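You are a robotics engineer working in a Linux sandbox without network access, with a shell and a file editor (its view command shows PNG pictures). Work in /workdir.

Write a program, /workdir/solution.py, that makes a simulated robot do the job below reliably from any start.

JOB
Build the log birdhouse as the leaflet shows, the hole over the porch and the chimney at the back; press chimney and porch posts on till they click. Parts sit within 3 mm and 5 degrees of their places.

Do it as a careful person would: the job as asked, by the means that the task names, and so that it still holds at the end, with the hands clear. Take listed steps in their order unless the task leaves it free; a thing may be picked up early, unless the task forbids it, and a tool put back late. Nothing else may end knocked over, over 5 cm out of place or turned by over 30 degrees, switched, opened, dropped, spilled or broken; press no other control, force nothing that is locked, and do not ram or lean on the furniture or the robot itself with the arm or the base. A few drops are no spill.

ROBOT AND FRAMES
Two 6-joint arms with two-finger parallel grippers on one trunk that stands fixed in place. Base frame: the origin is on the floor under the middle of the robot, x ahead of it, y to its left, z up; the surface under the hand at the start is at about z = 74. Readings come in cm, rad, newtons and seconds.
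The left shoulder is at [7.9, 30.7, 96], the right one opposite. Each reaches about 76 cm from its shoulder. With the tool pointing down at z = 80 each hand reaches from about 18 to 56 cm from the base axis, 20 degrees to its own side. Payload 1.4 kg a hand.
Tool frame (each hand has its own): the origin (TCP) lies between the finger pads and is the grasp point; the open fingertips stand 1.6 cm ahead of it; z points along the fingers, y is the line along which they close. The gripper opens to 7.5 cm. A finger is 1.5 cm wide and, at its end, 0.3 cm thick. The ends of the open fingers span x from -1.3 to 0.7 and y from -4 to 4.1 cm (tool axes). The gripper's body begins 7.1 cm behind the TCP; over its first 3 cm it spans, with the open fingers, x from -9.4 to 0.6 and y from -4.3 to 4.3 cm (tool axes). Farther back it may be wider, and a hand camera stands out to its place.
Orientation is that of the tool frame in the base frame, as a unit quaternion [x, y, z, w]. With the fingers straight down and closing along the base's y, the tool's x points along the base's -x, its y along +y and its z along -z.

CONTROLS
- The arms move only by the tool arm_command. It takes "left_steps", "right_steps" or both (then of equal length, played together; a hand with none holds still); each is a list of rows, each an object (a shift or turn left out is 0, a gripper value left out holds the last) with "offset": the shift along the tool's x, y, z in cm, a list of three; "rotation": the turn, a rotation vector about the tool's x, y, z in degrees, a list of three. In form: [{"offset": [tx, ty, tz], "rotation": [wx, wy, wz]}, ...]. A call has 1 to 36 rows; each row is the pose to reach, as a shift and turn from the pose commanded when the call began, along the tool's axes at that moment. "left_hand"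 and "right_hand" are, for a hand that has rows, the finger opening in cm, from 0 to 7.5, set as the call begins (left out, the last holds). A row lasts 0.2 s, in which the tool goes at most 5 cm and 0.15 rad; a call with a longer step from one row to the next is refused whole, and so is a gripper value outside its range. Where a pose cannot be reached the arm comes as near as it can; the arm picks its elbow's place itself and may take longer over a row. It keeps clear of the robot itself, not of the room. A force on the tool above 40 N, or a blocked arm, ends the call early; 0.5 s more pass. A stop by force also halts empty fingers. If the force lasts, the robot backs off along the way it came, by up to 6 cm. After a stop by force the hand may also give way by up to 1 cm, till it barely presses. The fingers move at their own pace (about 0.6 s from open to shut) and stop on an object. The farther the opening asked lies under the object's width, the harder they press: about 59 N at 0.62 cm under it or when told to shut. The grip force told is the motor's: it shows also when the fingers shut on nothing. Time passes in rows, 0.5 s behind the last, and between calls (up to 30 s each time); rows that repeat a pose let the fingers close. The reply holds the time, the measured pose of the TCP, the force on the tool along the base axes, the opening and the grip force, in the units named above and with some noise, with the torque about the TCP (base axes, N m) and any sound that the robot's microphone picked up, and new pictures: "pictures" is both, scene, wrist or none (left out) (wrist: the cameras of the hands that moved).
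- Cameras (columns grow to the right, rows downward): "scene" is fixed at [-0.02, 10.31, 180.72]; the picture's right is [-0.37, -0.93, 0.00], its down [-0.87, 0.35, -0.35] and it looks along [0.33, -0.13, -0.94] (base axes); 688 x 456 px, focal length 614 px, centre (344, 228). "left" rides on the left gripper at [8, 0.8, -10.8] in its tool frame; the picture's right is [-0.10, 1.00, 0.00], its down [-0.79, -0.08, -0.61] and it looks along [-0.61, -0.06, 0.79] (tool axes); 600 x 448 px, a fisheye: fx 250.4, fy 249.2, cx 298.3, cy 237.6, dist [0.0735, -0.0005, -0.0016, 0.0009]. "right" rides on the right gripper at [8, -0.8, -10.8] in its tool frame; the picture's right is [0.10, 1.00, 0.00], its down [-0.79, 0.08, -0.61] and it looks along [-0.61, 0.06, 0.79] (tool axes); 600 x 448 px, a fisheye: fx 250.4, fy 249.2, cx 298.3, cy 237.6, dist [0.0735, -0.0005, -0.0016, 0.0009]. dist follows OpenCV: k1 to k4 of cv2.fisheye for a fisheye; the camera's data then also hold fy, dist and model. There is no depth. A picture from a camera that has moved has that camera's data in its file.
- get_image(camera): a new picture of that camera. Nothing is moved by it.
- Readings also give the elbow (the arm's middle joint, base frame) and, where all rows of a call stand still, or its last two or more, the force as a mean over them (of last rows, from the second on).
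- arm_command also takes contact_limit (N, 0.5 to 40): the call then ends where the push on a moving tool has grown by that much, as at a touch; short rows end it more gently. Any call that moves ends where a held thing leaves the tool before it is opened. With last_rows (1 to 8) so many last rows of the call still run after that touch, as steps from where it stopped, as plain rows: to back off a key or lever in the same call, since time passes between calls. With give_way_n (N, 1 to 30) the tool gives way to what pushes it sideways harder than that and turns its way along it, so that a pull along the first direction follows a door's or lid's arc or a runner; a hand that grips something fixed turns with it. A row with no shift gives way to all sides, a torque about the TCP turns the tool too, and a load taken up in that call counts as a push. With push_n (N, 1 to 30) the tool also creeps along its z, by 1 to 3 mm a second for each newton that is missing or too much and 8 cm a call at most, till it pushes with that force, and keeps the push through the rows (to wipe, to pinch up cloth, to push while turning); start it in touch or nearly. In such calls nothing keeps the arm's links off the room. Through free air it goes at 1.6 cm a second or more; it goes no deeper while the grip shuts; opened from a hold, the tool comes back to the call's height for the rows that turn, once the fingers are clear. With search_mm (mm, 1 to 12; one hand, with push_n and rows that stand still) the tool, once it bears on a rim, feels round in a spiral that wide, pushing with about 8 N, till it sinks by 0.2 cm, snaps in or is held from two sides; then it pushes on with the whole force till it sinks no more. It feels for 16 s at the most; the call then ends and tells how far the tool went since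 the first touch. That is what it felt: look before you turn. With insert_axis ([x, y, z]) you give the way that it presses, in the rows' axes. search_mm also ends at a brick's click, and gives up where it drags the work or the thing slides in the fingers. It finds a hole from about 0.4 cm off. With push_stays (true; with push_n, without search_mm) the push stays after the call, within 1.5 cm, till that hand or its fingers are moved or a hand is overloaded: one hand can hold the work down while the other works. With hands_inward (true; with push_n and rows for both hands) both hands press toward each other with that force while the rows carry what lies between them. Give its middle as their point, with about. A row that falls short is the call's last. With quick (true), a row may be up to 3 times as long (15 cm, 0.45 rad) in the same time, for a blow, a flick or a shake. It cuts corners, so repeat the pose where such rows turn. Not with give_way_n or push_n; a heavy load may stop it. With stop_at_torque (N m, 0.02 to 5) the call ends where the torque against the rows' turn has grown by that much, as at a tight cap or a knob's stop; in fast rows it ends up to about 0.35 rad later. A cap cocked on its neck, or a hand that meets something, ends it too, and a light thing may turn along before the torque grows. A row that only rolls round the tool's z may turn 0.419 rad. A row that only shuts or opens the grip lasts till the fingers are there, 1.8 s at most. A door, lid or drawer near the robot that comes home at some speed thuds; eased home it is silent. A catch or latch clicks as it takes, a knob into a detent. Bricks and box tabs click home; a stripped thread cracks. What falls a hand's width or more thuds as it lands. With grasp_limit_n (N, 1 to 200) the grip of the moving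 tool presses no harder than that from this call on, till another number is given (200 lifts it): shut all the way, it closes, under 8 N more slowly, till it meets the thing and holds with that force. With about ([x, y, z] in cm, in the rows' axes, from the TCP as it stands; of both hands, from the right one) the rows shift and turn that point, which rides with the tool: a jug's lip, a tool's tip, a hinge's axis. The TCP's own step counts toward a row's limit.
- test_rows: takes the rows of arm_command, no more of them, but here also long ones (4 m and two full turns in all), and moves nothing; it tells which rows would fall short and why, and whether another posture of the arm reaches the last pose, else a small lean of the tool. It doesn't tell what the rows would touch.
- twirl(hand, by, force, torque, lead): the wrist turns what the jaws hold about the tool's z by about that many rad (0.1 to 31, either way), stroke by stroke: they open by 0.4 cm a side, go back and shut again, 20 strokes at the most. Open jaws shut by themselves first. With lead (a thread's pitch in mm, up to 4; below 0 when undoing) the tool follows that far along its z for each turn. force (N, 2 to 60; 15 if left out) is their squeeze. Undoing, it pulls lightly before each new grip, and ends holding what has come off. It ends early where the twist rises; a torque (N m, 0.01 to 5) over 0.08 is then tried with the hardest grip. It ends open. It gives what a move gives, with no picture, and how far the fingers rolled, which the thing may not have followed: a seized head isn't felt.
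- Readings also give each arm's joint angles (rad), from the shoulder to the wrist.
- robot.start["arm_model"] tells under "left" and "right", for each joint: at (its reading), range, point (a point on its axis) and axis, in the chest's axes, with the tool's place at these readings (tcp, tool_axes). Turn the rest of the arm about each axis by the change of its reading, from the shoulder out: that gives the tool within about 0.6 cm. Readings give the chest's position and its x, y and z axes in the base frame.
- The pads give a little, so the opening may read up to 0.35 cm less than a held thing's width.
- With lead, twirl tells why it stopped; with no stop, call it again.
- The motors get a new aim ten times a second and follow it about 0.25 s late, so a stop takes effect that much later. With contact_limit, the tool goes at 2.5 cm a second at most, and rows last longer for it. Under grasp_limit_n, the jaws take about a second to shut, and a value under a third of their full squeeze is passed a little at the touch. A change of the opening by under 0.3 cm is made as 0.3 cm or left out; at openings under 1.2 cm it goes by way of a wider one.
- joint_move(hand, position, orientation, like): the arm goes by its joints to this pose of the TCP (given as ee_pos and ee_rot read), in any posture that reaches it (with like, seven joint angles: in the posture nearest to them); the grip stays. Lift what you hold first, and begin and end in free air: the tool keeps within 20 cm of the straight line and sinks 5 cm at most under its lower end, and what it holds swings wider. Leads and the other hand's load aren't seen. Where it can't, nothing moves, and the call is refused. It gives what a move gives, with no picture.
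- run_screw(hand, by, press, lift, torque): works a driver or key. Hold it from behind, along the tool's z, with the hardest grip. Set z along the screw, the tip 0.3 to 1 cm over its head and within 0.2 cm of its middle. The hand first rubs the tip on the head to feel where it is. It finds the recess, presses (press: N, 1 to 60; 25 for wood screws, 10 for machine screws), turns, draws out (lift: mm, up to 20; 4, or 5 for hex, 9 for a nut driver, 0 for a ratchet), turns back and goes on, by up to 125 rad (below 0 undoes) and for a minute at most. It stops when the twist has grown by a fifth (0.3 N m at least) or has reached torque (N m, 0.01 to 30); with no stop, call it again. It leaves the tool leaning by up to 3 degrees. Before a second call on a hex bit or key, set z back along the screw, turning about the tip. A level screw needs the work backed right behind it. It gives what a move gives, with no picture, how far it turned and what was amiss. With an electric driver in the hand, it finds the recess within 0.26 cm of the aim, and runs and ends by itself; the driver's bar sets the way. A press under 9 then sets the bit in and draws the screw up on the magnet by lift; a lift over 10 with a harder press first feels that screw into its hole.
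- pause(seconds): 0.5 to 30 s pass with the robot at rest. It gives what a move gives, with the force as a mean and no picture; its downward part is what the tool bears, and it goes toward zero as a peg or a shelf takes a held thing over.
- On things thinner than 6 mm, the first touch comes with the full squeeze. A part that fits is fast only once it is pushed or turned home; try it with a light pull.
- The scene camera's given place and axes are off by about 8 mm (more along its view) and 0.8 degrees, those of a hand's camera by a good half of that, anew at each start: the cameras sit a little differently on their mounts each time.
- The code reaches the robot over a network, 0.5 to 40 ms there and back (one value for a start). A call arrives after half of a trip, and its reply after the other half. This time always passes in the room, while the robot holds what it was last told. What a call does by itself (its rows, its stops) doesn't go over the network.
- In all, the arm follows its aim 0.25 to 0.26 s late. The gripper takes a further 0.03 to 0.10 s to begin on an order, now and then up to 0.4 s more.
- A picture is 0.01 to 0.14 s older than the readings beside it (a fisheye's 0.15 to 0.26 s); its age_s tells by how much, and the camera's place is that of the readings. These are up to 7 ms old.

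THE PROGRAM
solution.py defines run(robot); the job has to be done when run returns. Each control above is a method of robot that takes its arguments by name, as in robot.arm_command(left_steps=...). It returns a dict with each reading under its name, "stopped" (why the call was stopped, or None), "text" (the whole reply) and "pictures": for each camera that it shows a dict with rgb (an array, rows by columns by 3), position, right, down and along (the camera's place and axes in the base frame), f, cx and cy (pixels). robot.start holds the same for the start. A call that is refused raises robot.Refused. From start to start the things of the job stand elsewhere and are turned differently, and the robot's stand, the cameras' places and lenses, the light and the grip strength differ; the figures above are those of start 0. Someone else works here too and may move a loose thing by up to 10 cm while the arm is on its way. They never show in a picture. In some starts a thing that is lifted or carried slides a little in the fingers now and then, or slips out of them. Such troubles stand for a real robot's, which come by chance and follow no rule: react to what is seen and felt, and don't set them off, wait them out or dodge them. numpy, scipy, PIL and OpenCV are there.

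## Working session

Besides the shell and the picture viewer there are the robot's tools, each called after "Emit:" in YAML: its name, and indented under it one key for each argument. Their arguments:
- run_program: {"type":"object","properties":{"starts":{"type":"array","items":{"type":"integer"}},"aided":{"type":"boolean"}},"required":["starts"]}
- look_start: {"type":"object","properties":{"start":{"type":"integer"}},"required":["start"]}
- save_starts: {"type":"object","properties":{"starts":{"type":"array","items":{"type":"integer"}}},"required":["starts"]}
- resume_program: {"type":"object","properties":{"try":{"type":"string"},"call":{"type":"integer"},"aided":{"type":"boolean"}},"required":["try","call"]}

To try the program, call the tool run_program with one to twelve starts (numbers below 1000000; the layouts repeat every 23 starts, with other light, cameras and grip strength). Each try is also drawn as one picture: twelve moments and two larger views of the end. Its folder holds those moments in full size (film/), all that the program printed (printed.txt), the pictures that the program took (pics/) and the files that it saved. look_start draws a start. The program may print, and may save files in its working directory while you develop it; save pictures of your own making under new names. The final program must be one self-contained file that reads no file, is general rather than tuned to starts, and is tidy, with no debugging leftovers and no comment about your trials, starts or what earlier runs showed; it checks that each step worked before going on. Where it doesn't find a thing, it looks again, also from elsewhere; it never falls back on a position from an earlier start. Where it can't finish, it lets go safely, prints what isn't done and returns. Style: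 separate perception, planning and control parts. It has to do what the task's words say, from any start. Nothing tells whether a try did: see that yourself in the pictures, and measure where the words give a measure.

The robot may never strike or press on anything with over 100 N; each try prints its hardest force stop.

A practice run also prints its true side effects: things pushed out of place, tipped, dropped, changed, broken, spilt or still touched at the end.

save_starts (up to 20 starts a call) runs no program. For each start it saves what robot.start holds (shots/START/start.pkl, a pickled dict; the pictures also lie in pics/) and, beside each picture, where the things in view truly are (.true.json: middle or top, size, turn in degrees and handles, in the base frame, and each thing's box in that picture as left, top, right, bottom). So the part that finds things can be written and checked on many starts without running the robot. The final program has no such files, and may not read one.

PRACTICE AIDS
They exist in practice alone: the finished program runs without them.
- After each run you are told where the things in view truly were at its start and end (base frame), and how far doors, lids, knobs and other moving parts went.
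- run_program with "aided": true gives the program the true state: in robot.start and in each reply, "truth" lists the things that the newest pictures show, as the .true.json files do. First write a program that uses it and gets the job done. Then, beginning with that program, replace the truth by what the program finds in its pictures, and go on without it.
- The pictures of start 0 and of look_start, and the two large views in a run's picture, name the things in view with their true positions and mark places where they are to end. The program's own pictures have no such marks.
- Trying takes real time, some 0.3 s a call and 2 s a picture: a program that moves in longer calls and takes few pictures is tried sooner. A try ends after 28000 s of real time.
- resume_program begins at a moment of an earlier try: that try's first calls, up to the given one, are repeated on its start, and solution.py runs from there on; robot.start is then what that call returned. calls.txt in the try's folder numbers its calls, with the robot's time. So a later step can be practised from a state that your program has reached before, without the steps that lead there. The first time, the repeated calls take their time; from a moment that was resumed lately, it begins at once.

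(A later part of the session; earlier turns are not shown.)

View /tmp/m1.png

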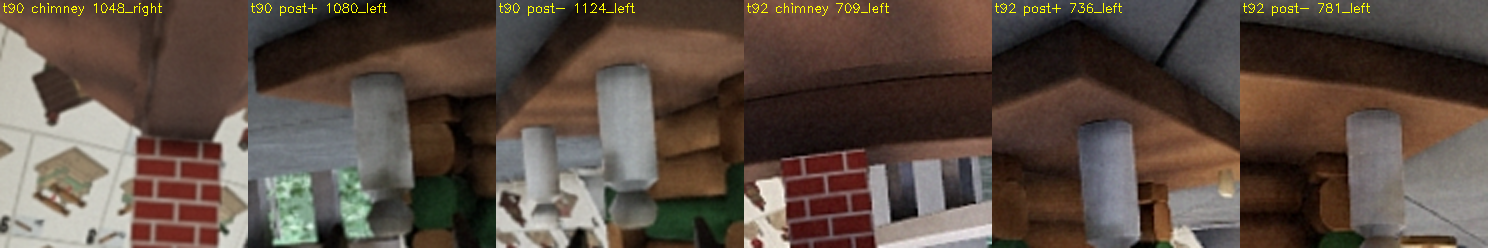

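Emit:
run_program:
  starts: [94,95,96,97,98,99]
  aided: false

```text
start 94: the program ran to its end; ended at 1086 s after 726 calls; force stops 0; side effects: none; picture: runs/048_start94/film.png
truly, at the start (base frame, cm): birdhouse floor middle [46.9, -12.0, 79.4], turned -89.0 degrees; long plain log middle [30.0, -0.3, 75.0], turned -91.0 degrees; long plain log middle [55.4, 0.8, 75.0], turned -6.0 degrees; short plain log middle [37.2, -24.9, 75.0], turned -177.0 degrees; short plain log middle [31.0, -29.2, 75.0], turned 2.0 degrees; long plain log middle [23.4, -0.6, 75.0], turned -91.0 degrees; long plain log middle [51.6, 6.0, 75.0], turned -1.0 degrees; short green log middle [33.5, -34.9, 75.0], turned 11.0 degrees; short green log middle [32.9, -53.3, 75.0], turned 14.0 degrees; long green log middle [31.8, 10.4, 75.0], turned 0.0 degrees; long green log middle [58.7, 17.2, 75.0], turned 8.0 degrees; short plain log middle [35.3, -41.4, 75.0], turned -12.0 degrees; short plain log middle [34.5, -47.7, 75.0], turned -1.0 degrees; long plain log middle [32.6, 14.6, 75.0], turned 2.0 degrees; long plain log middle [57.0, 11.1, 75.0], turned -11.0 degrees; gable with a hole middle [38.4, 20.4, 77.7], turned 5.0 degrees
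truly, at the end (base frame, cm): birdhouse floor middle [43.7, -11.2, 79.4], turned -78.0 degrees; long plain log middle [50.2, -9.8, 76.6], turned -78.0 degrees; long plain log middle [42.0, -11.7, 82.6], turned -78.0 degrees; short plain log middle [47.2, -16.1, 77.6], turned -168.0 degrees; short plain log middle [45.0, -5.3, 81.6], turned 12.0 degrees; long plain log middle [41.9, -11.6, 76.6], turned -78.0 degrees; long plain log middle [50.2, -9.9, 82.6], turned -78.0 degrees; short green log middle [47.3, -16.2, 79.6], turned 12.0 degrees; short green log middle [45.0, -5.4, 79.6], turned 11.0 degrees; long green log middle [50.3, -9.9, 80.6], turned 102.0 degrees; long green log middle [42.0, -11.5, 80.6], turned -78.0 degrees; short plain log middle [45.0, -5.4, 77.6], turned 12.0 degrees; short plain log middle [47.2, -16.1, 81.6], turned 12.0 degrees; long plain log middle [50.2, -9.9, 78.6], turned 101.0 degrees; long plain log middle [42.0, -11.6, 78.6], turned -78.0 degrees; gable with a hole middle [41.9, -11.7, 87.2], turned -78.0 degrees
The birdhouse is built.

start 95: the program ran to its end; ended at 969 s after 656 calls; force stops 0; side effects: none; picture: runs/048_start95/film.png
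truly, at the start (base frame, cm): birdhouse floor middle [50.9, -14.1, 79.4], turned -82.0 degrees; long plain log middle [27.9, -10.8, 75.0], turned 93.0 degrees; long plain log middle [54.9, -1.3, 75.0], turned 2.0 degrees; short plain log middle [33.5, -30.5, 75.0], turned 12.0 degrees; short plain log middle [48.3, -30.8, 75.0], turned -6.0 degrees; long plain log middle [31.8, 3.5, 75.0], turned 14.0 degrees; long plain log middle [55.3, 5.4, 75.0], turned -3.0 degrees; short green log middle [32.5, -36.6, 75.0], turned -11.0 degrees; short green log middle [32.1, -52.9, 75.0], turned -9.0 degrees; long green log middle [35.4, 10.1, 75.0], turned 0.0 degrees; long green log middle [52.6, 15.6, 75.0], turned -9.0 degrees; short plain log middle [33.0, -41.5, 75.0], turned 0.0 degrees; short plain log middle [29.2, -46.4, 75.0], turned 165.0 degrees; long plain log middle [32.9, 15.1, 75.0], turned 2.0 degrees; long plain log middle [55.2, 9.7, 75.0], turned 2.0 degrees; gable with a hole middle [31.7, 19.7, 77.7], turned 1.0 degrees
truly, at the end (base frame, cm): birdhouse floor middle [45.0, -13.8, 79.4], turned -83.0 degrees; long plain log middle [51.5, -13.0, 76.6], turned 97.0 degrees; long plain log middle [51.5, -13.0, 78.6], turned 97.0 degrees; short plain log middle [48.1, -18.9, 81.6], turned 7.0 degrees; short plain log middle [48.0, -18.9, 77.6], turned 7.0 degrees; long plain log middle [43.2, -14.0, 76.6], turned 97.0 degrees; long plain log middle [51.6, -13.0, 82.6], turned 97.0 degrees; short green log middle [48.0, -19.0, 79.6], turned 7.0 degrees; short green log middle [46.7, -8.0, 79.6], turned 7.0 degrees; long green log middle [51.5, -13.0, 80.6], turned 97.0 degrees; long green log middle [43.2, -14.0, 80.6], turned -83.0 degrees; short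 plain log middle [46.7, -8.0, 77.6], turned 8.0 degrees; short plain log middle [46.7, -8.0, 81.6], turned -173.0 degrees; long plain log middle [43.2, -14.0, 82.6], turned 97.0 degrees; long plain log middle [43.2, -14.0, 78.6], turned -83.0 degrees; gable with a hole middle [43.2, -13.9, 87.2], turned 97.0 degrees
The birdhouse is built.

start 96: the program ran to its end; ended at 1110 s after 741 calls; force stops 0; side effects: none; picture: runs/048_start96/film.png
truly, at the start (base frame, cm): birdhouse floor middle [53.6, 2.3, 79.4], turned -101.0 degrees; long plain log middle [39.3, 15.7, 75.0], turned 5.0 degrees; long plain log middle [56.5, 15.4, 75.0], turned -3.0 degrees; short plain log middle [33.4, -0.9, 75.0], turned -82.0 degrees; short plain log middle [37.7, -14.5, 75.0], turned 17.0 degrees; long plain log middle [36.7, 20.1, 75.0], turned 1.0 degrees; long plain log middle [56.9, 20.6, 75.0], turned -2.0 degrees; short green log middle [37.1, -22.3, 75.0], turned 2.0 degrees; short green log middle [35.9, -39.7, 75.0], turned 15.0 degrees; long green log middle [39.7, 25.5, 75.0], turned 9.0 degrees; long green log middle [61.5, 29.4, 75.0], turned 3.0 degrees; short plain log middle [36.6, -26.8, 75.0], turned -5.0 degrees; short plain log middle [35.4, -32.6, 75.0], turned 0.0 degrees; long plain log middle [41.3, 31.8, 75.0], turned -5.0 degrees; long plain log middle [57.5, 25.5, 75.0], turned 0.0 degrees; gable with a hole middle [41.2, 36.5, 77.7], turned 4.0 degrees
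truly, at the end (base frame, cm): birdhouse floor middle [44.7, 0.7, 79.4], turned -66.0 degrees; long plain log middle [43.1, -0.2, 78.6], turned -66.0 degrees; long plain log middle [50.7, 3.5, 78.6], turned -65.0 degrees; short plain log middle [49.2, -3.3, 77.6], turned -156.0 degrees; short plain log middle [44.6, 6.6, 77.6], turned 24.0 degrees; long plain log middle [50.8, 3.4, 82.6], turned -66.0 degrees; long plain log middle [43.1, -0.1, 76.6], turned -66.0 degrees; short green log middle [49.2, -3.3, 79.6], turned 25.0 degrees; short green log middle [44.7, 6.6, 79.6], turned 24.0 degrees; long green log middle [50.7, 3.4, 80.6], turned -66.0 degrees; long green log middle [43.1, -0.1, 80.6], turned -65.0 degrees; short plain log middle [49.2, -3.4, 81.6], turned 25.0 degrees; short plain log middle [44.6, 6.7, 81.6], turned 25.0 degrees; long plain log middle [43.1, -0.1, 82.6], turned -66.0 degrees; long plain log middle [50.8, 3.3, 76.6], turned -66.0 degrees; gable with a hole middle [43.0, -0.2, 87.2], turned -66.0 degrees
The birdhouse is built.

start 97: the program ran to its end; ended at 1188 s after 805 calls; force stops 0; side effects: none; picture: runs/048_start97/film.png
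truly, at the start (base frame, cm): birdhouse floor middle [47.5, -7.0, 79.4], turned -81.0 degrees; long plain log middle [39.9, 6.6, 75.0], turned -3.0 degrees; long plain log middle [65.6, -6.9, 75.0], turned 71.0 degrees; short plain log middle [37.6, -23.8, 75.0], turned 1.0 degrees; short plain log middle [35.0, -28.1, 75.0], turned 180.0 degrees; long plain log middle [39.5, 10.5, 75.0], turned 0.0 degrees; long plain log middle [60.7, 9.6, 75.0], turned -8.0 degrees; short green log middle [38.0, -31.5, 75.0], turned 0.0 degrees; short green log middle [35.7, -46.5, 75.0], turned -4.0 degrees; long green log middle [43.2, 15.6, 75.0], turned 1.0 degrees; long green log middle [57.5, 20.5, 75.0], turned 0.0 degrees; short plain log middle [37.0, -35.9, 75.0], turned -1.0 degrees; short plain log middle [35.2, -42.1, 75.0], turned -4.0 degrees; long plain log middle [37.5, 20.1, 75.0], turned 3.0 degrees; long plain log middle [61.4, 15.8, 75.0], turned 171.0 degrees; gable with a hole middle [43.3, 25.6, 77.7], turned 10.0 degrees
truly, at the end (base frame, cm): birdhouse floor middle [44.0, -7.5, 79.4], turned -59.0 degrees; long plain log middle [49.6, -4.1, 76.6], turned -59.0 degrees; long plain log middle [42.4, -8.4, 82.6], turned -59.0 degrees; short plain log middle [48.9, -10.9, 77.6], turned 31.0 degrees; short plain log middle [43.3, -1.5, 81.6], turned -149.0 degrees; long plain log middle [42.4, -8.4, 76.6], turned -59.0 degrees; short green log middle [43.2, -1.5, 79.6], turned 31.0 degrees; short green log middle [48.8, -10.9, 79.6], turned 31.0 degrees; long green log middle [42.4, -8.3, 80.6], turned -59.0 degrees; long green log middle [49.6, -4.1, 80.6], turned -59.0 degrees; short plain log middle [43.3, -1.6, 77.6], turned 31.0 degrees;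 short plain log middle [48.8, -10.9, 81.6], turned 31.0 degrees; long plain log middle [49.6, -4.1, 78.6], turned -59.0 degrees; long plain log middle [42.4, -8.4, 78.6], turned 121.0 degrees; gable with a hole middle [42.4, -8.4, 87.2], turned -59.0 degrees; birdhouse roof middle [45.9, -6.2, 88.7], turned -59.0 degrees
The birdhouse is built.

start 98: the program ran to its end; ended at 2211 s after 1470 calls; force stops 0; side effects: none; picture: runs/048_start98/film.png
truly, at the start (base frame, cm): birdhouse floor middle [54.1, 7.4, 79.4], turned -100.0 degrees; long plain log middle [35.6, 11.6, 75.0], turned -68.0 degrees; long plain log middle [59.9, 20.3, 75.0], turned -3.0 degrees; short plain log middle [36.9, -6.9, 75.0], turned -7.0 degrees; short plain log middle [38.0, -12.2, 75.0], turned -5.0 degrees; long plain log middle [39.5, 24.7, 75.0], turned -5.0 degrees; long plain log middle [59.6, 25.1, 75.0], turned -5.0 degrees; short green log middle [38.5, -17.1, 75.0], turned 5.0 degrees; short green log middle [37.9, -33.4, 75.0], turned 12.0 degrees; long green log middle [40.1, 30.0, 75.0], turned 1.0 degrees; long green log middle [60.2, 34.4, 75.0], turned -1.0 degrees; short plain log middle [35.5, -22.2, 75.0], turned -2.0 degrees; short plain log middle [35.9, -26.8, 75.0], turned -6.0 degrees; long plain log middle [38.6, 34.2, 75.0], turned 3.0 degrees; long plain log middle [57.5, 30.5, 75.0], turned 0.0 degrees; gable with a hole middle [47.1, 40.2, 77.7], turned -8.0 degrees
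truly, at the end (base frame, cm): birdhouse floor middle [51.9, 3.1, 79.4], turned -52.0 degrees; long plain log middle [50.5, 2.0, 82.6], turned -52.0 degrees; long plain log middle [57.1, 7.1, 78.6], turned -52.0 degrees; short plain log middle [50.5, 8.8, 77.6], turned 38.0 degrees; short plain log middle [57.2, 0.2, 77.6], turned 38.0 degrees; long plain log middle [50.5, 1.9, 78.6], turned -52.0 degrees; long plain log middle [50.6, 2.0, 76.6], turned -52.0 degrees; short green log middle [57.2, 0.2, 79.6], turned 38.0 degrees; short green log middle [50.4, 8.9, 79.6], turned 38.0 degrees; long green log middle [50.5, 2.0, 80.6], turned -52.0 degrees; long green log middle [57.1, 7.1, 80.6], turned -52.0 degrees; short plain log middle [57.1, 0.2, 81.6], turned 38.0 degrees; short plain log middle [50.5, 8.9, 81.6], turned 37.0 degrees; long plain log middle [57.1, 7.0, 82.6], turned -52.0 degrees; long plain log middle [57.2, 7.1, 76.6], turned -52.0 degrees; gable with a hole middle [50.5, 2.0, 87.2], turned -52.0 degrees
Setback: a short plain log is not where it was.
Setback: a short green log is not where it was.
Setback: the plain gable does not go on.
Setback: a roof is not where it was.
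Setback: a roof is not found.
Setback: a roof is not found.
Setback: a roof is not found.
Setback: a roof is not found.
Setback: a roof is not found.
Setback: a roof is not found.
Setback: a roof is not found.
Setback: a roof is not found.
Setback: a roof is not found.
Setback: a roof is not found.
The work gets no further.
Not in place: 1 x roof.
Not in place: 1 x chimney.
Not in place: 2 x porch post.

start 99: the program ran to its end; ended at 1243 s after 841 calls; force stops 0; side effects: none; picture: runs/048_start99/film.png
truly, at the start (base frame, cm): birdhouse floor middle [53.5, -5.8, 79.4], turned -95.0 degrees; long plain log middle [33.7, 0.6, 75.0], turned -89.0 degrees; long plain log middle [54.7, 8.4, 75.0], turned -12.0 degrees; short plain log middle [32.2, -12.1, 75.0], turned 1.0 degrees; short plain log middle [30.4, -19.5, 75.0], turned 10.0 degrees; long plain log middle [24.5, 9.0, 75.0], turned 85.0 degrees; long plain log middle [54.9, 15.2, 75.0], turned -3.0 degrees; short green log middle [34.3, -24.9, 75.0], turned -2.0 degrees; short green log middle [34.4, -42.3, 75.0], turned 21.0 degrees; long green log middle [32.7, 20.6, 75.0], turned 8.0 degrees; long green log middle [55.9, 25.7, 75.0], turned -8.0 degrees; short plain log middle [31.6, -30.9, 75.0], turned -6.0 degrees; short plain log middle [31.3, -36.0, 75.0], turned 2.0 degrees; long plain log middle [34.5, 25.5, 75.0], turned 0.0 degrees; long plain log middle [55.7, 20.0, 75.0], turned 6.0 degrees; gable with a hole middle [34.3, 30.9, 77.7], turned -15.0 degrees
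truly, at the end (base frame, cm): birdhouse floor middle [49.7, -2.4, 79.4], turned -49.0 degrees; long plain log middle [48.4, -3.6, 76.6], turned -49.0 degrees; long plain log middle [54.7, 2.0, 82.6], turned -50.0 degrees; short plain log middle [55.1, -5.0, 77.6], turned 41.0 degrees; short plain log middle [47.9, 3.3, 77.6], turned 41.0 degrees; long plain log middle [54.6, 1.9, 78.6], turned 131.0 degrees; long plain log middle [48.3, -3.6, 78.6], turned -49.0 degrees; short green log middle [55.0, -5.0, 79.6], turned 41.0 degrees; short green log middle [47.8, 3.3, 79.6], turned 41.0 degrees; long green log middle [48.3, -3.6, 80.6], turned -49.0 degrees; short plain log middle [48.0, 3.4, 81.6], turned 41.0 degrees; short plain log middle [55.1, -5.0, 81.6], turned 41.0 degrees; long plain log middle [48.4, -3.7, 82.6], turned -49.0 degrees; long plain log middle [54.7, 1.9, 76.6], turned -50.0 degrees; gable with a hole middle [48.3, -3.6, 87.2], turned -49.0 degrees; birdhouse roof middle [51.6, -0.8, 88.7], turned -49.0 degrees
Setback: the right arm stopped: stopped in row 18 (right hand): the held thing left the tool; the commanded pose is now the measured one.
The birdhouse is built.
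```

View /workdir/runs/048_start98/film.png

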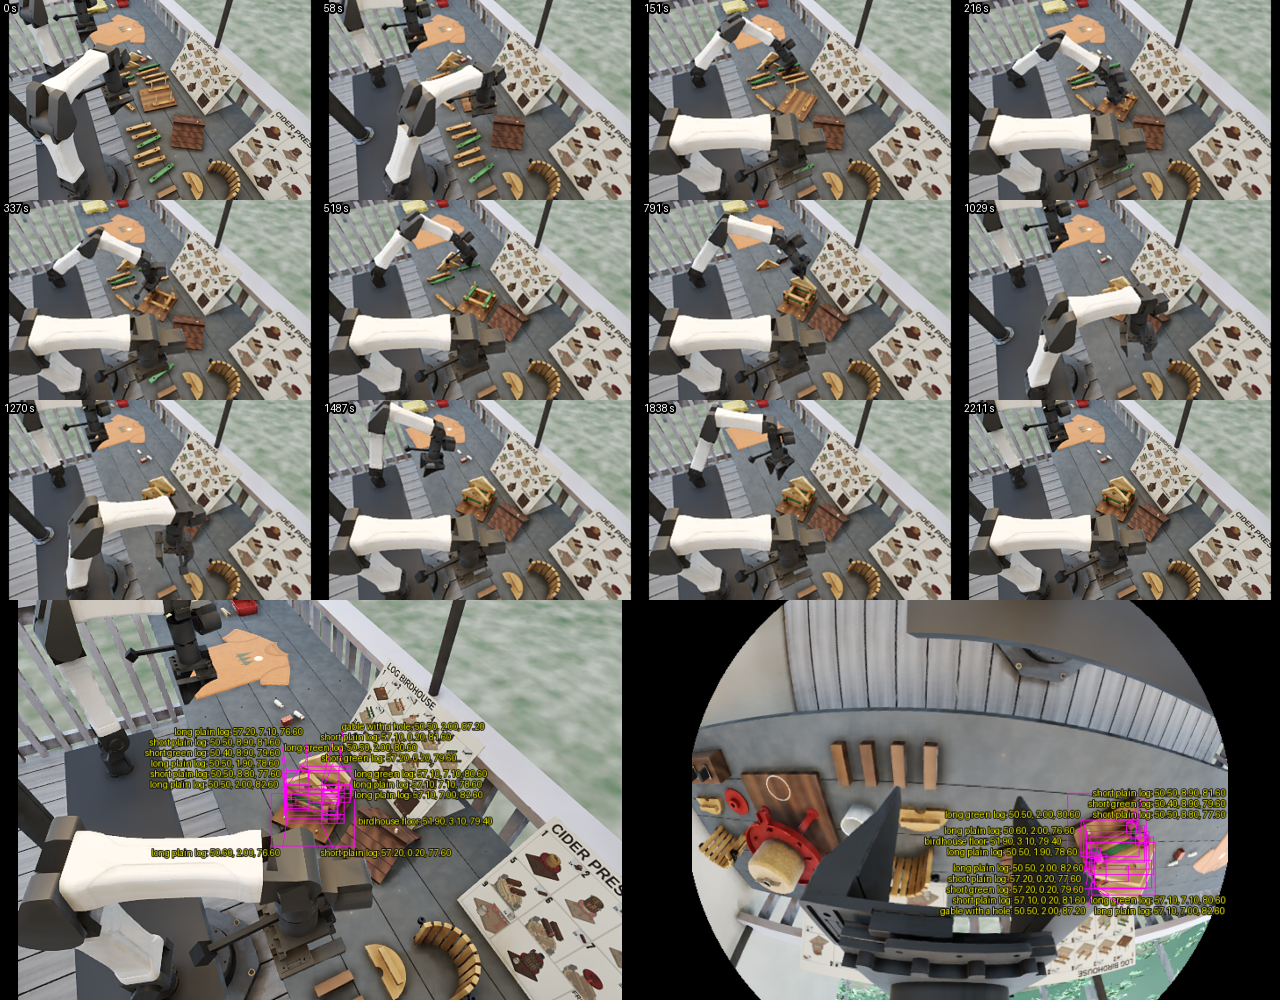

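```bash
cd /workdir && ./py finals.py 048_start94 43.7 -11.2 -78 048_start95 45.0 -13.8 -83 048_start96 44.7 0.7 -66 048_start97 44.0 -7.5 -59 048_start99 49.7 -2.4 -49 && ls runs/048_start98/film && ls runs/048_start98/pics | grep png | sort -n | awk -F_ '$1>=600' | tr '\n' ' '
```

```text
00_0s.png
01_58s.png
02_151s.png
03_216s.png
04_337s.png
05_519s.png
06_791s.png
07_1029s.png
08_1270s.png
09_1487s.png
10_1838s.png
11_2211s.png
606_left.png 610_left.png 613_left.png 619_left.png 622_left.png 630_left.png 633_left.png 636_left.png 639_left.png 649_left.png 653_left.png 656_left.png 665_left.png 668_left.png 676_left.png 680_left.png 685_right.png 690_right.png 693_right.png 697_right.png 701_right.png 706_left.png 709_left.png 712_left.png 715_left.png 718_left.png 721_left.png 724_left.png 727_left.png 731_left.png 734_left.png 737_left.png 742_right.png 745_right.png 748_right.png 751_right.png 754_right.png 757_right.png 760_right.png 763_right.png 766_right.png 769_right.png 773_right.png 776_right.png 783_left.png 786_left.png 789_left.png 792_left.png 795_left.png 798_left.png 801_left.png 804_left.png 808_left.png 811_left.png 814_left.png 819_right.png 822_right.png 825_right.png 828_right.png 831_right.png 834_right.png 837_right.png 840_right.png 843_right.png 846_right.png 849_right.png 853_right.png 856_right.png 859_right.png 862_right.png 869_left.png 872_left.png 875_left.png 878_left.png 881_left.png 885_left.png 888_left.png 891_left.png 894_left.png 897_left.png 900_left.png 905_right.png 908_right.png 911_right.png 914_right.png 917_right.png 920_right.png 923_right.png 926_right.png 929_right.png 932_right.png 935_right.png 939_right.png 942_right.png 945_right.png 948_right.png 955_left.png 958_left.png 961_left.png 965_left.png 968_left.png 971_left.png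 974_left.png 977_left.png 980_left.png 983_left.png 986_left.png 991_right.png 994_right.png 997_right.png 1000_right.png 1003_right.png 1006_right.png 1009_right.png 1012_right.png 1015_right.png 1018_right.png 1022_right.png 1025_right.png 1028_right.png 1031_right.png 1038_left.png 1041_left.png 1044_left.png 1047_left.png 1050_left.png 1053_left.png 1056_left.png 1059_left.png 1063_left.png 1066_left.png 1069_left.png 1074_right.png 1077_right.png 1080_right.png 1083_right.png 1086_right.png 1089_right.png 1092_right.png 1095_right.png 1098_right.png 1101_right.png 1104_right.png 1107_right.png 1110_right.png 1114_right.png 1117_right.png 1124_left.png 1127_left.png 1130_left.png 1133_left.png 1136_left.png 1139_left.png 1142_left.png 1145_left.png 1148_left.png 1151_left.png 1154_left.png 1159_right.png 1162_right.png 1165_right.png 1168_right.png 1171_right.png 1174_right.png 1177_right.png 1181_right.png 1184_right.png 1187_right.png 1190_right.png 1193_right.png 1196_right.png 1199_right.png 1202_right.png 1209_left.png 1212_left.png 1215_left.png 1218_left.png 1221_left.png 1224_left.png 1228_left.png 1231_left.png 1234_left.png 1237_left.png 1240_left.png 1245_right.png 1248_right.png 1251_right.png 1254_right.png 1257_right.png 1260_right.png 1263_right.png 1266_right.png 1269_right.png 1272_right.png 1275_right.png 1278_right.png 1285_left.png 1288_left.png 1291_left.png 1294_left.png 1298_left.png 1301_left.png 1304_left.png 1307_left.png 1310_left.png 1313_left.png 1316_left.png 1321_right.png 1324_right.png 1327_right.png 1330_right.png 1333_right.png 1336_right.png 1339_right.png 1342_right.png 1345_right.png 1348_right.png 1351_right.png 1354_right.png 1357_right.png 1360_right.png 1364_right.png 1371_left.png 1374_left.png 1377_left.png 1380_left.png 1383_left.png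 1386_left.png 1389_left.png 1392_left.png 1395_left.png 1398_left.png 1401_left.png 1406_right.png 1409_right.png 1412_right.png 1415_right.png 1418_right.png 1421_right.png 1424_right.png 1427_right.png 1430_right.png 1433_right.png 1436_right.png 1440_right.png 1443_right.png 1446_right.png 1449_right.png 1456_left.png 1459_left.png 1462_left.png 1465_left.png 1468_left.png 1471_left.png 1474_left.png 1477_left.png 1480_left.png 1483_left.png 1486_left.png 1491_right.png 1494_right.png 1497_right.png 1500_right.png 1503_right.png 1506_right.png 1509_right.png 1512_right.png 1516_right.png 1519_right.png 1522_right.png 1525_right.png 1528_right.png 1531_right.png 
```

View /tmp/m1.png

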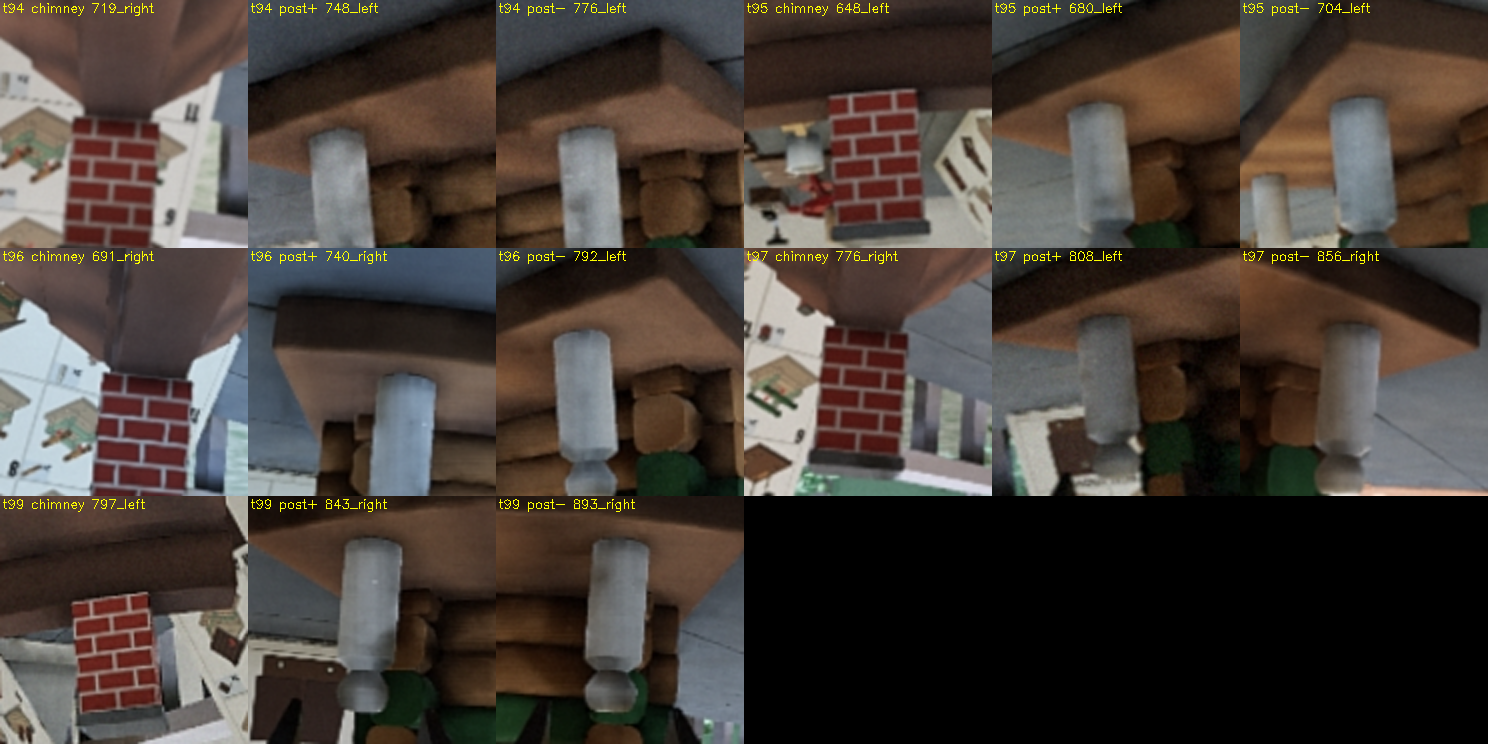

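```bash
cd /workdir && R=/workdir/runs/048_start98 && ./py mont.py /tmp/m1.png 3 0.9 $R/film/04_337s.png $R/film/05_519s.png $R/film/11_2211s.png $R/pics/685_right.png $R/pics/690_right.png $R/pics/693_right.png $R/pics/697_right.png $R/pics/701_right.png $R/pics/748_right.png; sed -n 383,735p src/40_perception.py
```

```text
class Map:
    """What the views show at a few heights over the table, as seen from above."""

    CELL, HEIGHTS = 0.4, (1.0, 3.5, 6.0)

    def __init__(self, views, others=(), low=(12, -64), high=(80, 60), heights=HEIGHTS):
        xs, ys = (np.arange(a, b, self.CELL) for a, b in zip(low, high))
        self.cells = np.stack(np.meshgrid(xs, ys, indexing="ij"), -1)
        self.heights = heights
        masks = [self._mask(view, others) for view in views]
        self.layers = [self._layer(views, masks, TABLE + height) for height in heights]

    @staticmethod
    def _mask(view, others):
        mask = view.open.copy()
        for piece in (apply(thing.pose, p) for thing in others for p in thing.shape.pieces):
            if apply(inverse(view.camera), piece)[:, Z].min() > 0:
                cv2.fillConvexPoly(mask, cv2.convexHull(view.project(piece).round().astype(np.int32)), 0)
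        return mask

    def _layer(self, views, masks, z):
        points = np.insert(self.cells, Z, z, axis=-1)
        total, weights = 0.7e-3, 1e-3
        for view, mask in zip(views, masks):
            pixels, offset = view.project(points), view.eye - points
            weight = (sample(mask, pixels) * (30 / norm(offset)) ** 2 * unit(offset)[..., Z] ** 2)[..., None]
            total, weights = total + weight * view.colours_at(pixels), weights + weight
        return ramp(total / weights, 0.45, 0.92).astype(np.float32)

    def candidates(self, kind, rest, area=True):
        """Yields the matches (score, pose on the table) of a kind in a resting pose within an area, best first."""
        reach = int(kind.hull.radius / self.CELL) + 4
        grid = np.stack(np.meshgrid(*[np.arange(-reach, reach + 1) * self.CELL] * 2, indexing="ij"), -1)
        yaws = np.arange(0, np.pi, (15 if kind.hull.radius < 4 else 6) * DEG)
        scores = np.array([self._match(kind, spin(Z, yaw) @ rest, grid) for yaw in yaws])
        best = np.where(area, scores.max(0), -1)
        while True:
            cell = np.unravel_index(best.argmax(), best.shape)
            where = pose(turn(Z, yaws[scores[:, cell[0], cell[1]].argmax()]), np.r_[self.cells[cell], TABLE])
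            yield best[cell], where
            best[self.under(Thing(kind, where @ rest), 1.2)] = -1

    def under(self, thing, margin):
        """Mask of the cells that a thing stands on."""
        points = np.insert(self.cells.reshape(-1, 2), Z, TABLE + self.heights[0], axis=1)
        near = thing.kind.hull.distance(apply(inverse(thing.pose), points), margin + 0.1) < margin
        return near.reshape(self.cells.shape[:2])

    def erase(self, thing):
        self.layers[0][self.under(thing, 0.4)] = 0

    def _match(self, kind, where, grid):
        distances = [kind.hull.distance(apply(inverse(where), np.insert(grid.reshape(-1, 2), Z, z, axis=1)), 3)
                     .reshape(grid.shape[:2]) for z in self.heights]
        inside = [(d < -0.1) / (np.array(distances) < -0.1).sum() for d in distances]
        around = [(d > 0.35) & (distances[0] < 1.1) for d in distances]
        shares = np.array([0.7, 0.2, 0.1][:len(self.heights)])
        score = 0
        for layer, body, ring, share in zip(self.layers, inside, around, shares / shares.sum()):
            for channel, kernel in ((kind.colour, body), (SOLID, -share * ring / ring.sum())):
                if kernel.any():
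                    score = score + cv2.filter2D(layer[..., channel], -1, kernel, borderType=cv2.BORDER_CONSTANT)
        return score


class Ground:
    """The table top: how far it surely reaches, where foreign things stand, and where a part may stray to."""

    FOREIGN_HEIGHT = 22.0

    def __init__(self, views, things):
        chart = Map(views, things, heights=(0.3,))
        self.origin, self.size = chart.cells[0, 0], chart.cells.shape[:2]
        feet = np.vstack([apply(thing.pose, thing.shape.corners) for thing in things])[:, :2]
        sides = ConvexHull(np.vstack([feet, feet + (40, 0)])).equations
        self.inside = -(chart.cells @ sides[:, :2].T + sides[:, 2]).max(-1)
        solid = (chart.layers[0][..., SOLID] > 0.65) & (self.field(things) > 0.8)
        solid = (solid & (chart.cells[..., X] > feet[:, X].min() + 1)).astype(np.uint8)
        solid = cv2.morphologyEx(solid, cv2.MORPH_OPEN, np.ones((2, 2)))
        self.foreign = self._distances(1 - solid) - self._distances(solid)
        self.stray_area = (self.inside > -14) & (self.foreign > 0.6) | (len(things) <= len(SEATS))
        _, _, stats, centres = cv2.connectedComponentsWithStats(solid)
        areas, places = stats[1:, cv2.CC_STAT_AREA] * Map.CELL ** 2, self.origin + centres[1:, ::-1] * Map.CELL
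        self.blobs = [(area, np.r_[place, TABLE + 1]) for area, place in zip(areas, places) if area > 2]

    @staticmethod
    def _distances(mask):
        return np.minimum(cv2.distanceTransform(mask, cv2.DIST_L2, 5) * Map.CELL, 50)

    def _cells(self, points):
        return ((points[..., :2] - self.origin) / Map.CELL).round().astype(np.int32)

    def field(self, things):
        """Each cell's distance from the things, as seen from above."""
        free = np.ones(self.size, np.uint8)
        for thing in things:
            corners = self._cells(apply(thing.pose, thing.shape.corners))
            cv2.fillConvexPoly(free, cv2.convexHull(np.ascontiguousarray(corners[:, ::-1])), 0)
        return self._distances(free)

    def lookup(self, field, points):
        return field[tuple(np.moveaxis(np.clip(self._cells(points), 0, np.array(self.size) - 1), -1, 0))]

    def from_foreign(self, points):
        return np.maximum(self.lookup(self.foreign, points), points[..., Z] - TABLE - self.FOREIGN_HEIGHT)


def rest_of(thing):
    """The way of resting on the table that is nearest to the thing's pose."""
    rests = np.array(list(itertools.chain(*thing.kind.rests)))[:, None] @ thing.kind.symmetries
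    return max(rests.reshape(-1, 4, 4), key=lambda rest: rest[Z, :3] @ thing.pose[Z, :3])


def level(thing):
    """The pose of the thing resting on the table that is nearest to its own."""
    rest = rest_of(thing)
    flat = thing.pose @ inverse(rest)
    return pose(turn(Z, heading(flat)), (flat[X, 3], flat[Y, 3], TABLE)) @ rest


def overlap(a, b):
    """Whether two things would take up the same room."""
    probes = [apply(inverse(q.pose) @ p.pose, (p.kind.hull.points + p.kind.hull.points.mean(0)) / 2)
              for p, q in ((a, b), (b, a))]
    return min(b.kind.hull.distance(probes[0], 1).min(), a.kind.hull.distance(probes[1], 1).min()) < 0


def touching(thing, others, margin):
    points = apply(thing.pose, thing.shape.points)
    return any(other.shape.distance(apply(inverse(other.pose), points), margin + 1).min() < margin for other in others)


def find_parts(views, wanted, known, ground=None):
    """Finds loose parts on the table, large ones first; wanted counts them by kind.

    If the ground is known, the parts have strayed and may lie in any way.
    Returns the sure finds, and the doubtful ones in the order in which they deserve a closer look.
    """
    chart, found, doubtful, sought = Map(views, known), [], [], Counter(wanted)
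    sought[BACK_GABLE] += sought.pop(FRONT_GABLE, 0)

    def missing(kind):
        return sum(thing.kind is kind for thing in found) < sought[kind]

    def is_free(thing):
        return not any(overlap(thing, other) for other in found + list(known))

    for thing in known:
        chart.erase(thing)
    for kind in sorted(+sought, key=lambda k: -k.shape.radius):
        candidates = chart.candidates(kind, kind.rests[0][0], ground is None or ground.stray_area)
        for score, where in itertools.islice(candidates, sought[kind] + 8):
            if score < (0.12 if kind in STUBS else 0.2) or not missing(kind):
                break
            guesses, others = [Thing(kind, where @ rest) for rest in kind.rests[0]], found + list(known)
            thing = {CHIMNEY: confirm_chimney, POST: confirm_post}.get(kind, confirm)(views, guesses, others)
            if ground and thing.support < 0.88 and kind not in STUBS:
                thing = confirm_fallen(views, thing, where, others)
            if ground and thing.support < 0.88 and not seen_near(views, thing, others):
                thing.support = min(thing.support, 0.65)
            thing.merit = thing.support + 0.5 * score
            if thing.support > 0.8 and score > 0.5 and is_free(thing):
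                found.append(thing)
                chart.erase(thing)
            else:
                doubtful.append(thing)
    doubtful.sort(key=lambda thing: -thing.merit)
    for thing in doubtful:
        if thing.support > 0.66 and missing(thing.kind) and is_free(thing):
            found.append(thing)
    doubtful = [thing for thing in doubtful if missing(thing.kind) and is_free(thing)]
    sure = [thing for thing in found if settle_details(views, thing, wanted, found + list(known))]
    sure = [thing for thing in sure if sum(other.kind is thing.kind for other in sure) <= wanted[thing.kind]]
    return sure, [thing for thing in found if thing not in sure] + doubtful


def likely_places(ground, doubtful, wanted, known):
    """Where to look for parts that are wanted: at doubtful finds, and at unexplained patches of about their size."""
    areas = [np.prod(np.sort(kind.shape.high - kind.shape.low)[1:]) for kind in wanted]
    patches = [place for area, place in ground.blobs if 0.25 * min(areas) < area < 3 * max(areas)]
    places = [(2 * thing.support, thing.middle) for thing in doubtful if thing.support > 0.38]
    places += [(1.0, place) for place in patches]
    middles = np.array([thing.middle for thing in known])
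    places.sort(key=lambda lead: norm(middles - lead[1]).min() / 25 - lead[0])
    return [place for _, place in places if abs(place[Y]) < 58 and place[X] < 76]


def settle_details(views, thing, wanted, others):
    """Tells which gable it is and which way round the roof stands; False if the views leave that open."""
    others = [other for other in others if other is not thing]
    if thing.kind in GABLES:
        kinds = [kind for kind in GABLES if wanted[kind]]
        if len(kinds) > 1:
            hole = entrance_evidence(views, thing, others)
            if hole is None:
                return False
            kinds = [FRONT_GABLE if hole > 0.4 else BACK_GABLE]
        thing.kind, thing.shape = kinds[0], kinds[0].shape
    elif thing.kind is ROOF:
        peg = peg_evidence(views, thing, others)
        thing.pose = thing.pose @ HALF_TURN if peg < 0 else thing.pose
        return abs(peg) > 0.15
    return True


def peg_evidence(views, roof, others):
    """How much brighter the place of the roof's light peg looks than the same place at the other end."""
    ends = np.array([[(0, end * CHIMNEY_Y + y, RIDGE + 0.6) for y in (-0.15, 0, 0.15)] for end in (1, -1)])
    contrasts = []
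    for view in best_views(views, roof, others, 6):
        points = apply(Fit([view], [roof], others, NEARBY, FINE).pose, ends.reshape(-1, 3))
        if view.shows(points).all():
            here, there = view.tones_at(view.project(points).reshape(2, 3, 2))[..., 0].mean(1)
            contrasts.append(np.log((here + 10) / (there + 10)))
    return np.mean(contrasts) if contrasts else 0.0


def entrance_evidence(views, gable, others):
    """How much of an entrance hole's rim the views confirm on a gable; None if none shows its face."""
    trial, scores = Thing(FRONT_GABLE, gable.pose), []
    for view in views:
        if abs(unit(view.eye - gable.middle) @ gable.pose[:3, Y]) > 0.35 and norm(view.eye - gable.middle) < 50:
            fit = Fit([view], [trial], others, NEARBY, FINE)
            for edges in fit.edges if fit.support > 0.4 else ():
                on_rim = norm(edges.points[:, [X, Z]] - (0, 2.8)) < 1.5
                if on_rim.sum() > 18:
                    scores.append(edges.agreement(fit.relative(edges))[on_rim].mean())
    return np.median(scores) if scores else None


def fit_part(views, thing, others, spread, reaches=COARSE[1:]):
    """Fits a part. A log is also tried one notch's edge farther along, where it looks much the same."""
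    best = Fit(views, [thing], others, spread, reaches, restarts=3)
    if thing.kind in LOGS and best.support < 0.93:
        shifted = [Fit(views, [thing.at(best.pose @ shift(x))], others, spread) for x in (1.1, -1.1)]
        best = max([best] + shifted, key=lambda fit: fit.support)
    return best


def support_for(views, thing, others):
    """How well the views confirm a thing, when each camera may be a little off."""
    fits = [sight_part(view, thing, others) if thing.kind in STUBS else
            Fit([view], [thing], others, NEARBY * 1.3, MEDIUM, restarts=6) for view in views]
    return sum(fit.support * fit.count for fit in fits) / (sum(fit.count for fit in fits) + 1)


def other_length(views, log, others):
    """The log of the other length, flush with this one at one end, if the views show rather that; else None."""
    kind = next(kind for kind in LOGS if kind.colour == log.kind.colour and kind is not log.kind)
    extra = LONG_SHAPE.high[X] - SHORT_SHAPE.high[X]
    fit = max((Fit(views, [Thing(kind, log.pose @ shift(x))], others) for x in (extra, -extra)),
              key=lambda fit: fit.support)
    rival = Thing(kind, fit.pose if log.propped else level(Thing(kind, fit.pose)))
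    return rival if fit.support > 0.5 and support_for(views, rival, others) > support_for(views, log, others) else None


def confirm_chimney(views, guesses, others):
    fit = BrickMatch(best_views(views, guesses[0], others, 3), guesses[0], others)
    thing = guesses[0].at(fit.pose)
    thing.support = fit.support
    return thing


def confirm_post(views, guesses, others):
    """Fits a post in each of its best views alone, as they may disagree by more than it is thick."""
    chosen = best_views(views, guesses[0], others, 3)
    fits = [max((sight_part(view, guess, others) for guess in guesses), key=lambda fit: fit.support) for view in chosen]
    thing = guesses[0].at(level(guesses[0].at(fits[0].pose)) if fits else guesses[0].pose)
    agreeing = [fit.support * (norm(thing.at(fit.pose).middle - thing.middle) < 1.8) for fit in fits]
    coloured = fits and colour_share(chosen[:1], thing, others) > 0.4
    thing.support = min(agreeing[0], max(agreeing[1:], default=0.7) + 0.05) if coloured else 0
    return thing


def confirm(views, guesses, others):
    """Fits each guess at one thing on the table and returns the best, with its support.

    A tall thing hides the table behind it, so it may stand nearer than it seemed.
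    """
    chosen, height = best_views(views, guesses[0], others, 3), guesses[0].middle[Z] - TABLE
    nearer = unit(sum((view.eye - guesses[0].middle) * (1, 1, 0) for view in chosen) + np.zeros(3))
    spread, fits = ON_TABLE * np.r_[0.7, 0.7, 1, 1, 1, 0.7], []
    for step in np.arange(0, 0.7 * height, 1.3):
        if not fits or max(fit.support for fit in fits) < 0.66:
            starts = (guess.at(pose(p=step * nearer) @ guess.pose) for guess in guesses)
            fits += [fit_part(chosen, start, others, spread) for start in starts]
    best = max(fits, key=lambda fit: fit.support + 0.05 * fit.pose[Z, Z])
    thing = guesses[0].at(level(guesses[0].at(best.pose)))
    return rate(chosen, thing, others, best.support)


def confirm_fallen(views, thing, where, others):
    """The thing, or a better fit at the same place with the thing rolled over or propped on one of the others."""
    guesses = [thing.at(where @ rest) for rest in itertools.chain(*thing.kind.rests)]
    if thing.kind in LOGS:
        thing = max(thing, confirm(views, guesses[1:], others), key=lambda t: t.support)
    if thing.support < 0.8 and touching(guesses[0], others, 0.5):
        thing = max(thing, confirm_propped(views, guesses, others), key=lambda t: t.support)
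    return thing


def confirm_propped(views, guesses, others):
    """Like confirm, for a thing that may rest on one of the others; that takes two near views."""
    chosen = [view for view in best_views(views, guesses[0], others, 3) if norm(view.eye - guesses[0].middle) < 40]
    fits = [Fit(chosen, [guess.at(raised(guess.pose, rise))], others, PROPPED, (20, 14) + COARSE, restarts=9)
            for guess in guesses for rise in (0.8, 2.0)]
    best = max(fits, key=lambda fit: fit.support)
    best = fit_part(chosen, guesses[0].at(best.pose), others, PROPPED, MEDIUM)
    thing = guesses[0].at(best.pose)
    thing.propped = thing.middle[Z] > thing.at(level(thing)).middle[Z] + 0.4 and touching(thing, others, 0.6)
    return rate(chosen, thing, others, best.support * thing.propped * (len(chosen) > 1))


def rate(views, thing, others, support):
    """Gives a thing the support of its fit, unless its colour or its length is wrong."""
    thing.support = support if colour_share(views, thing, others) > 0.4 else 0
    if 0.4 < thing.support < 0.8:
        thing.support = max(thing.support, support_for(views, thing, others) - 0.05)
    if thing.kind in LOGS and 0.5 < thing.support < 0.92 and other_length(views, thing, others):
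        thing.support = 0
    return thing


def register(view, things):
    """Corrects a view's camera pose, from scratch, by the known things; tells whether that worked."""
    view.wobble = np.zeros(6)
    view.place()
    near = sorted((t for t in things if view.shows(t.middle[None])[0]), key=lambda t: norm(t.middle - view.eye))[:7]
    if len(near) < 2:
        return False
    fit = Fit([view], near, [t for t in things if t not in near], NEARBY * 2, COARSE[1:], restarts=6)
    if fit.support > 0.6:
        view.wobble = to_twist(inverse(view.camera) @ near[0].pose @ inverse(fit.pose) @ view.camera)
        view.place()
    return fit.support > 0.6


def has_gone(view, thing, others):
    """Whether a view clearly shows bare table where a thing was, or not the edges of a tall one."""
    probes = apply(thing.pose, thing.kind.hull.points)
    probes = probes + 0.3 * (probes.mean(0) - probes)
    shown = probes[view.shows(probes)]
    shown = shown[~view.hidden(shown, others)]
    if norm(thing.middle - view.eye) > 35 or len(shown) < 0.6 * len(probes):
        return False
    if thing.kind is CHIMNEY and end_on(view.eye, thing):
        return False
    if view.colours_of(shown)[:, SOLID].mean() < 0.3:
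        return thing.kind in STUBS or sight_part(view, thing, others).support < 0.6
    tall_and_near = thing.kind in GABLES + [ROOF] and norm(thing.middle - view.eye) < 28
    return tall_and_near and sight_part(view, thing, others).support < 0.35
```

View /tmp/m1.png

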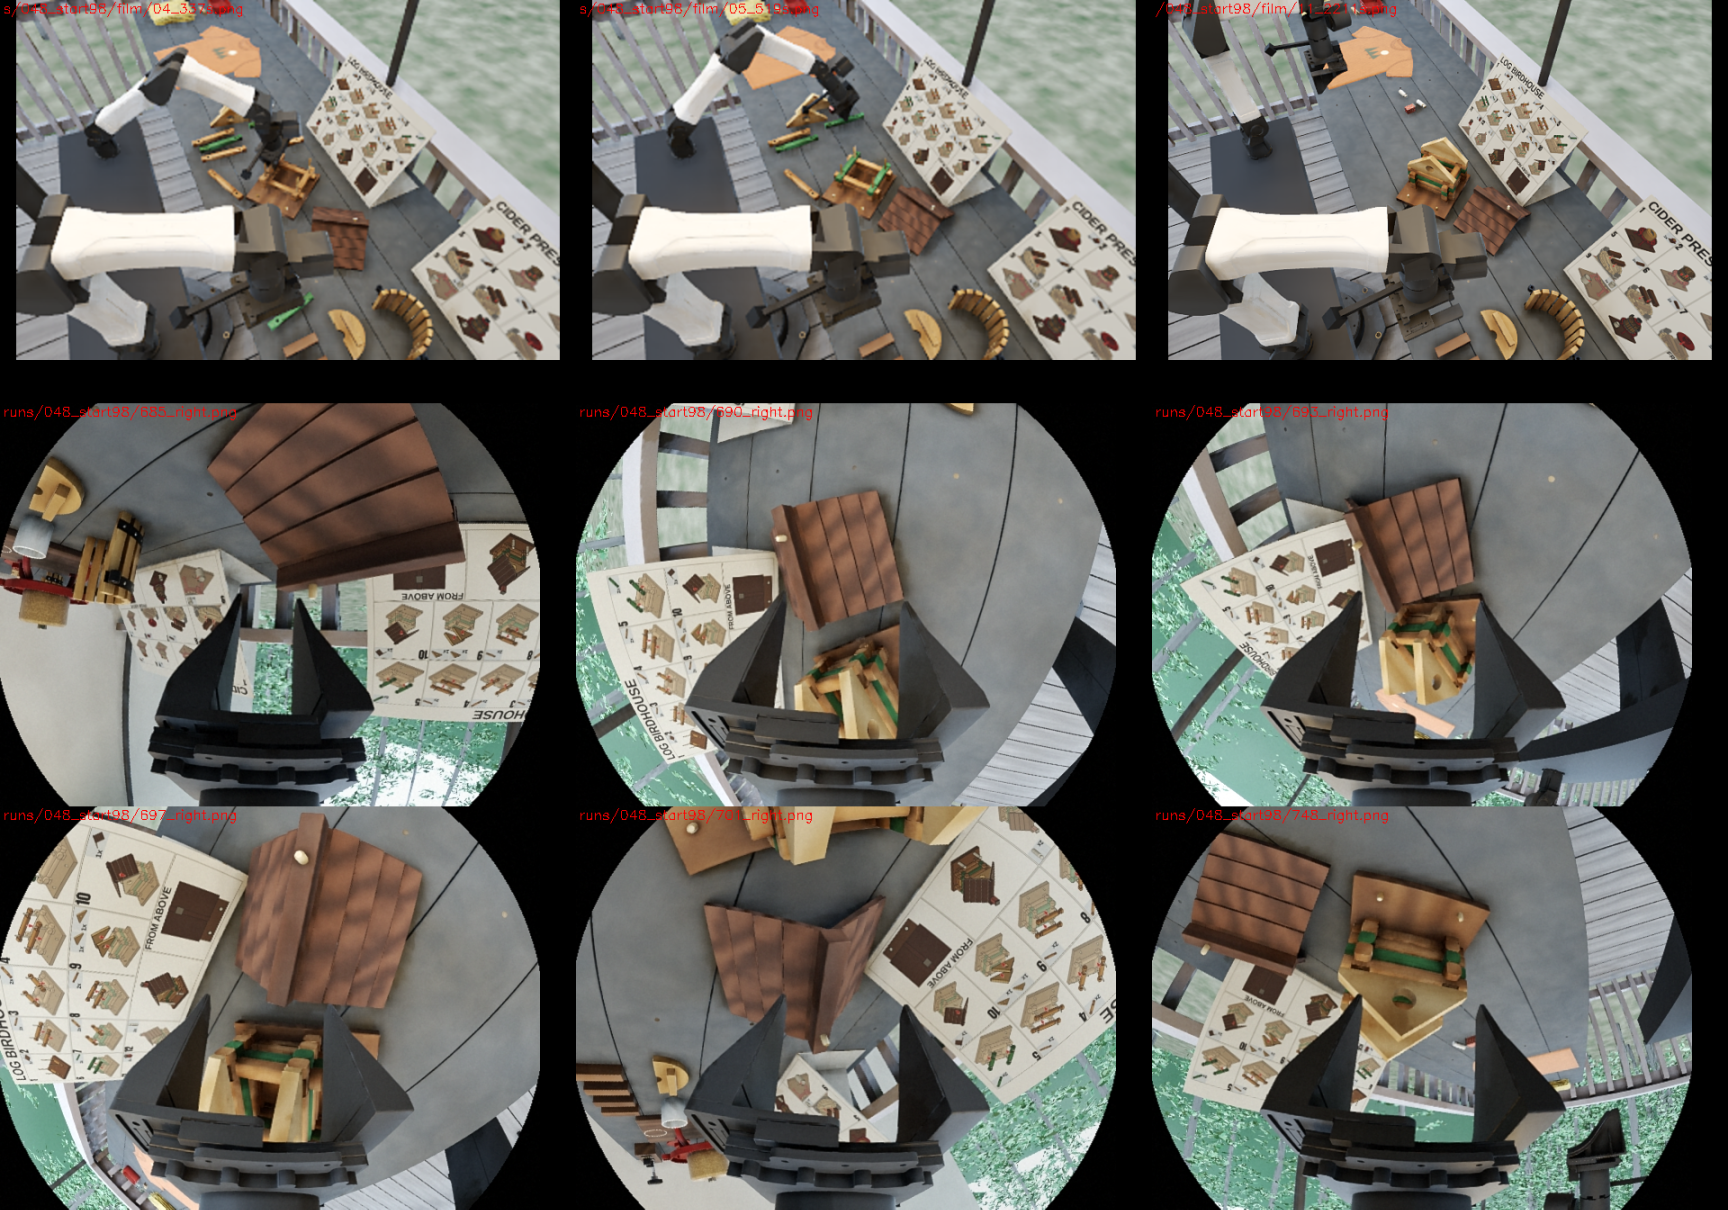

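Emit:
save_starts:
  starts: [98]

```text
shots/98: start.pkl, pics/000_scene.true.json, pics/000_right.true.json, pics/000_left.true.json
```

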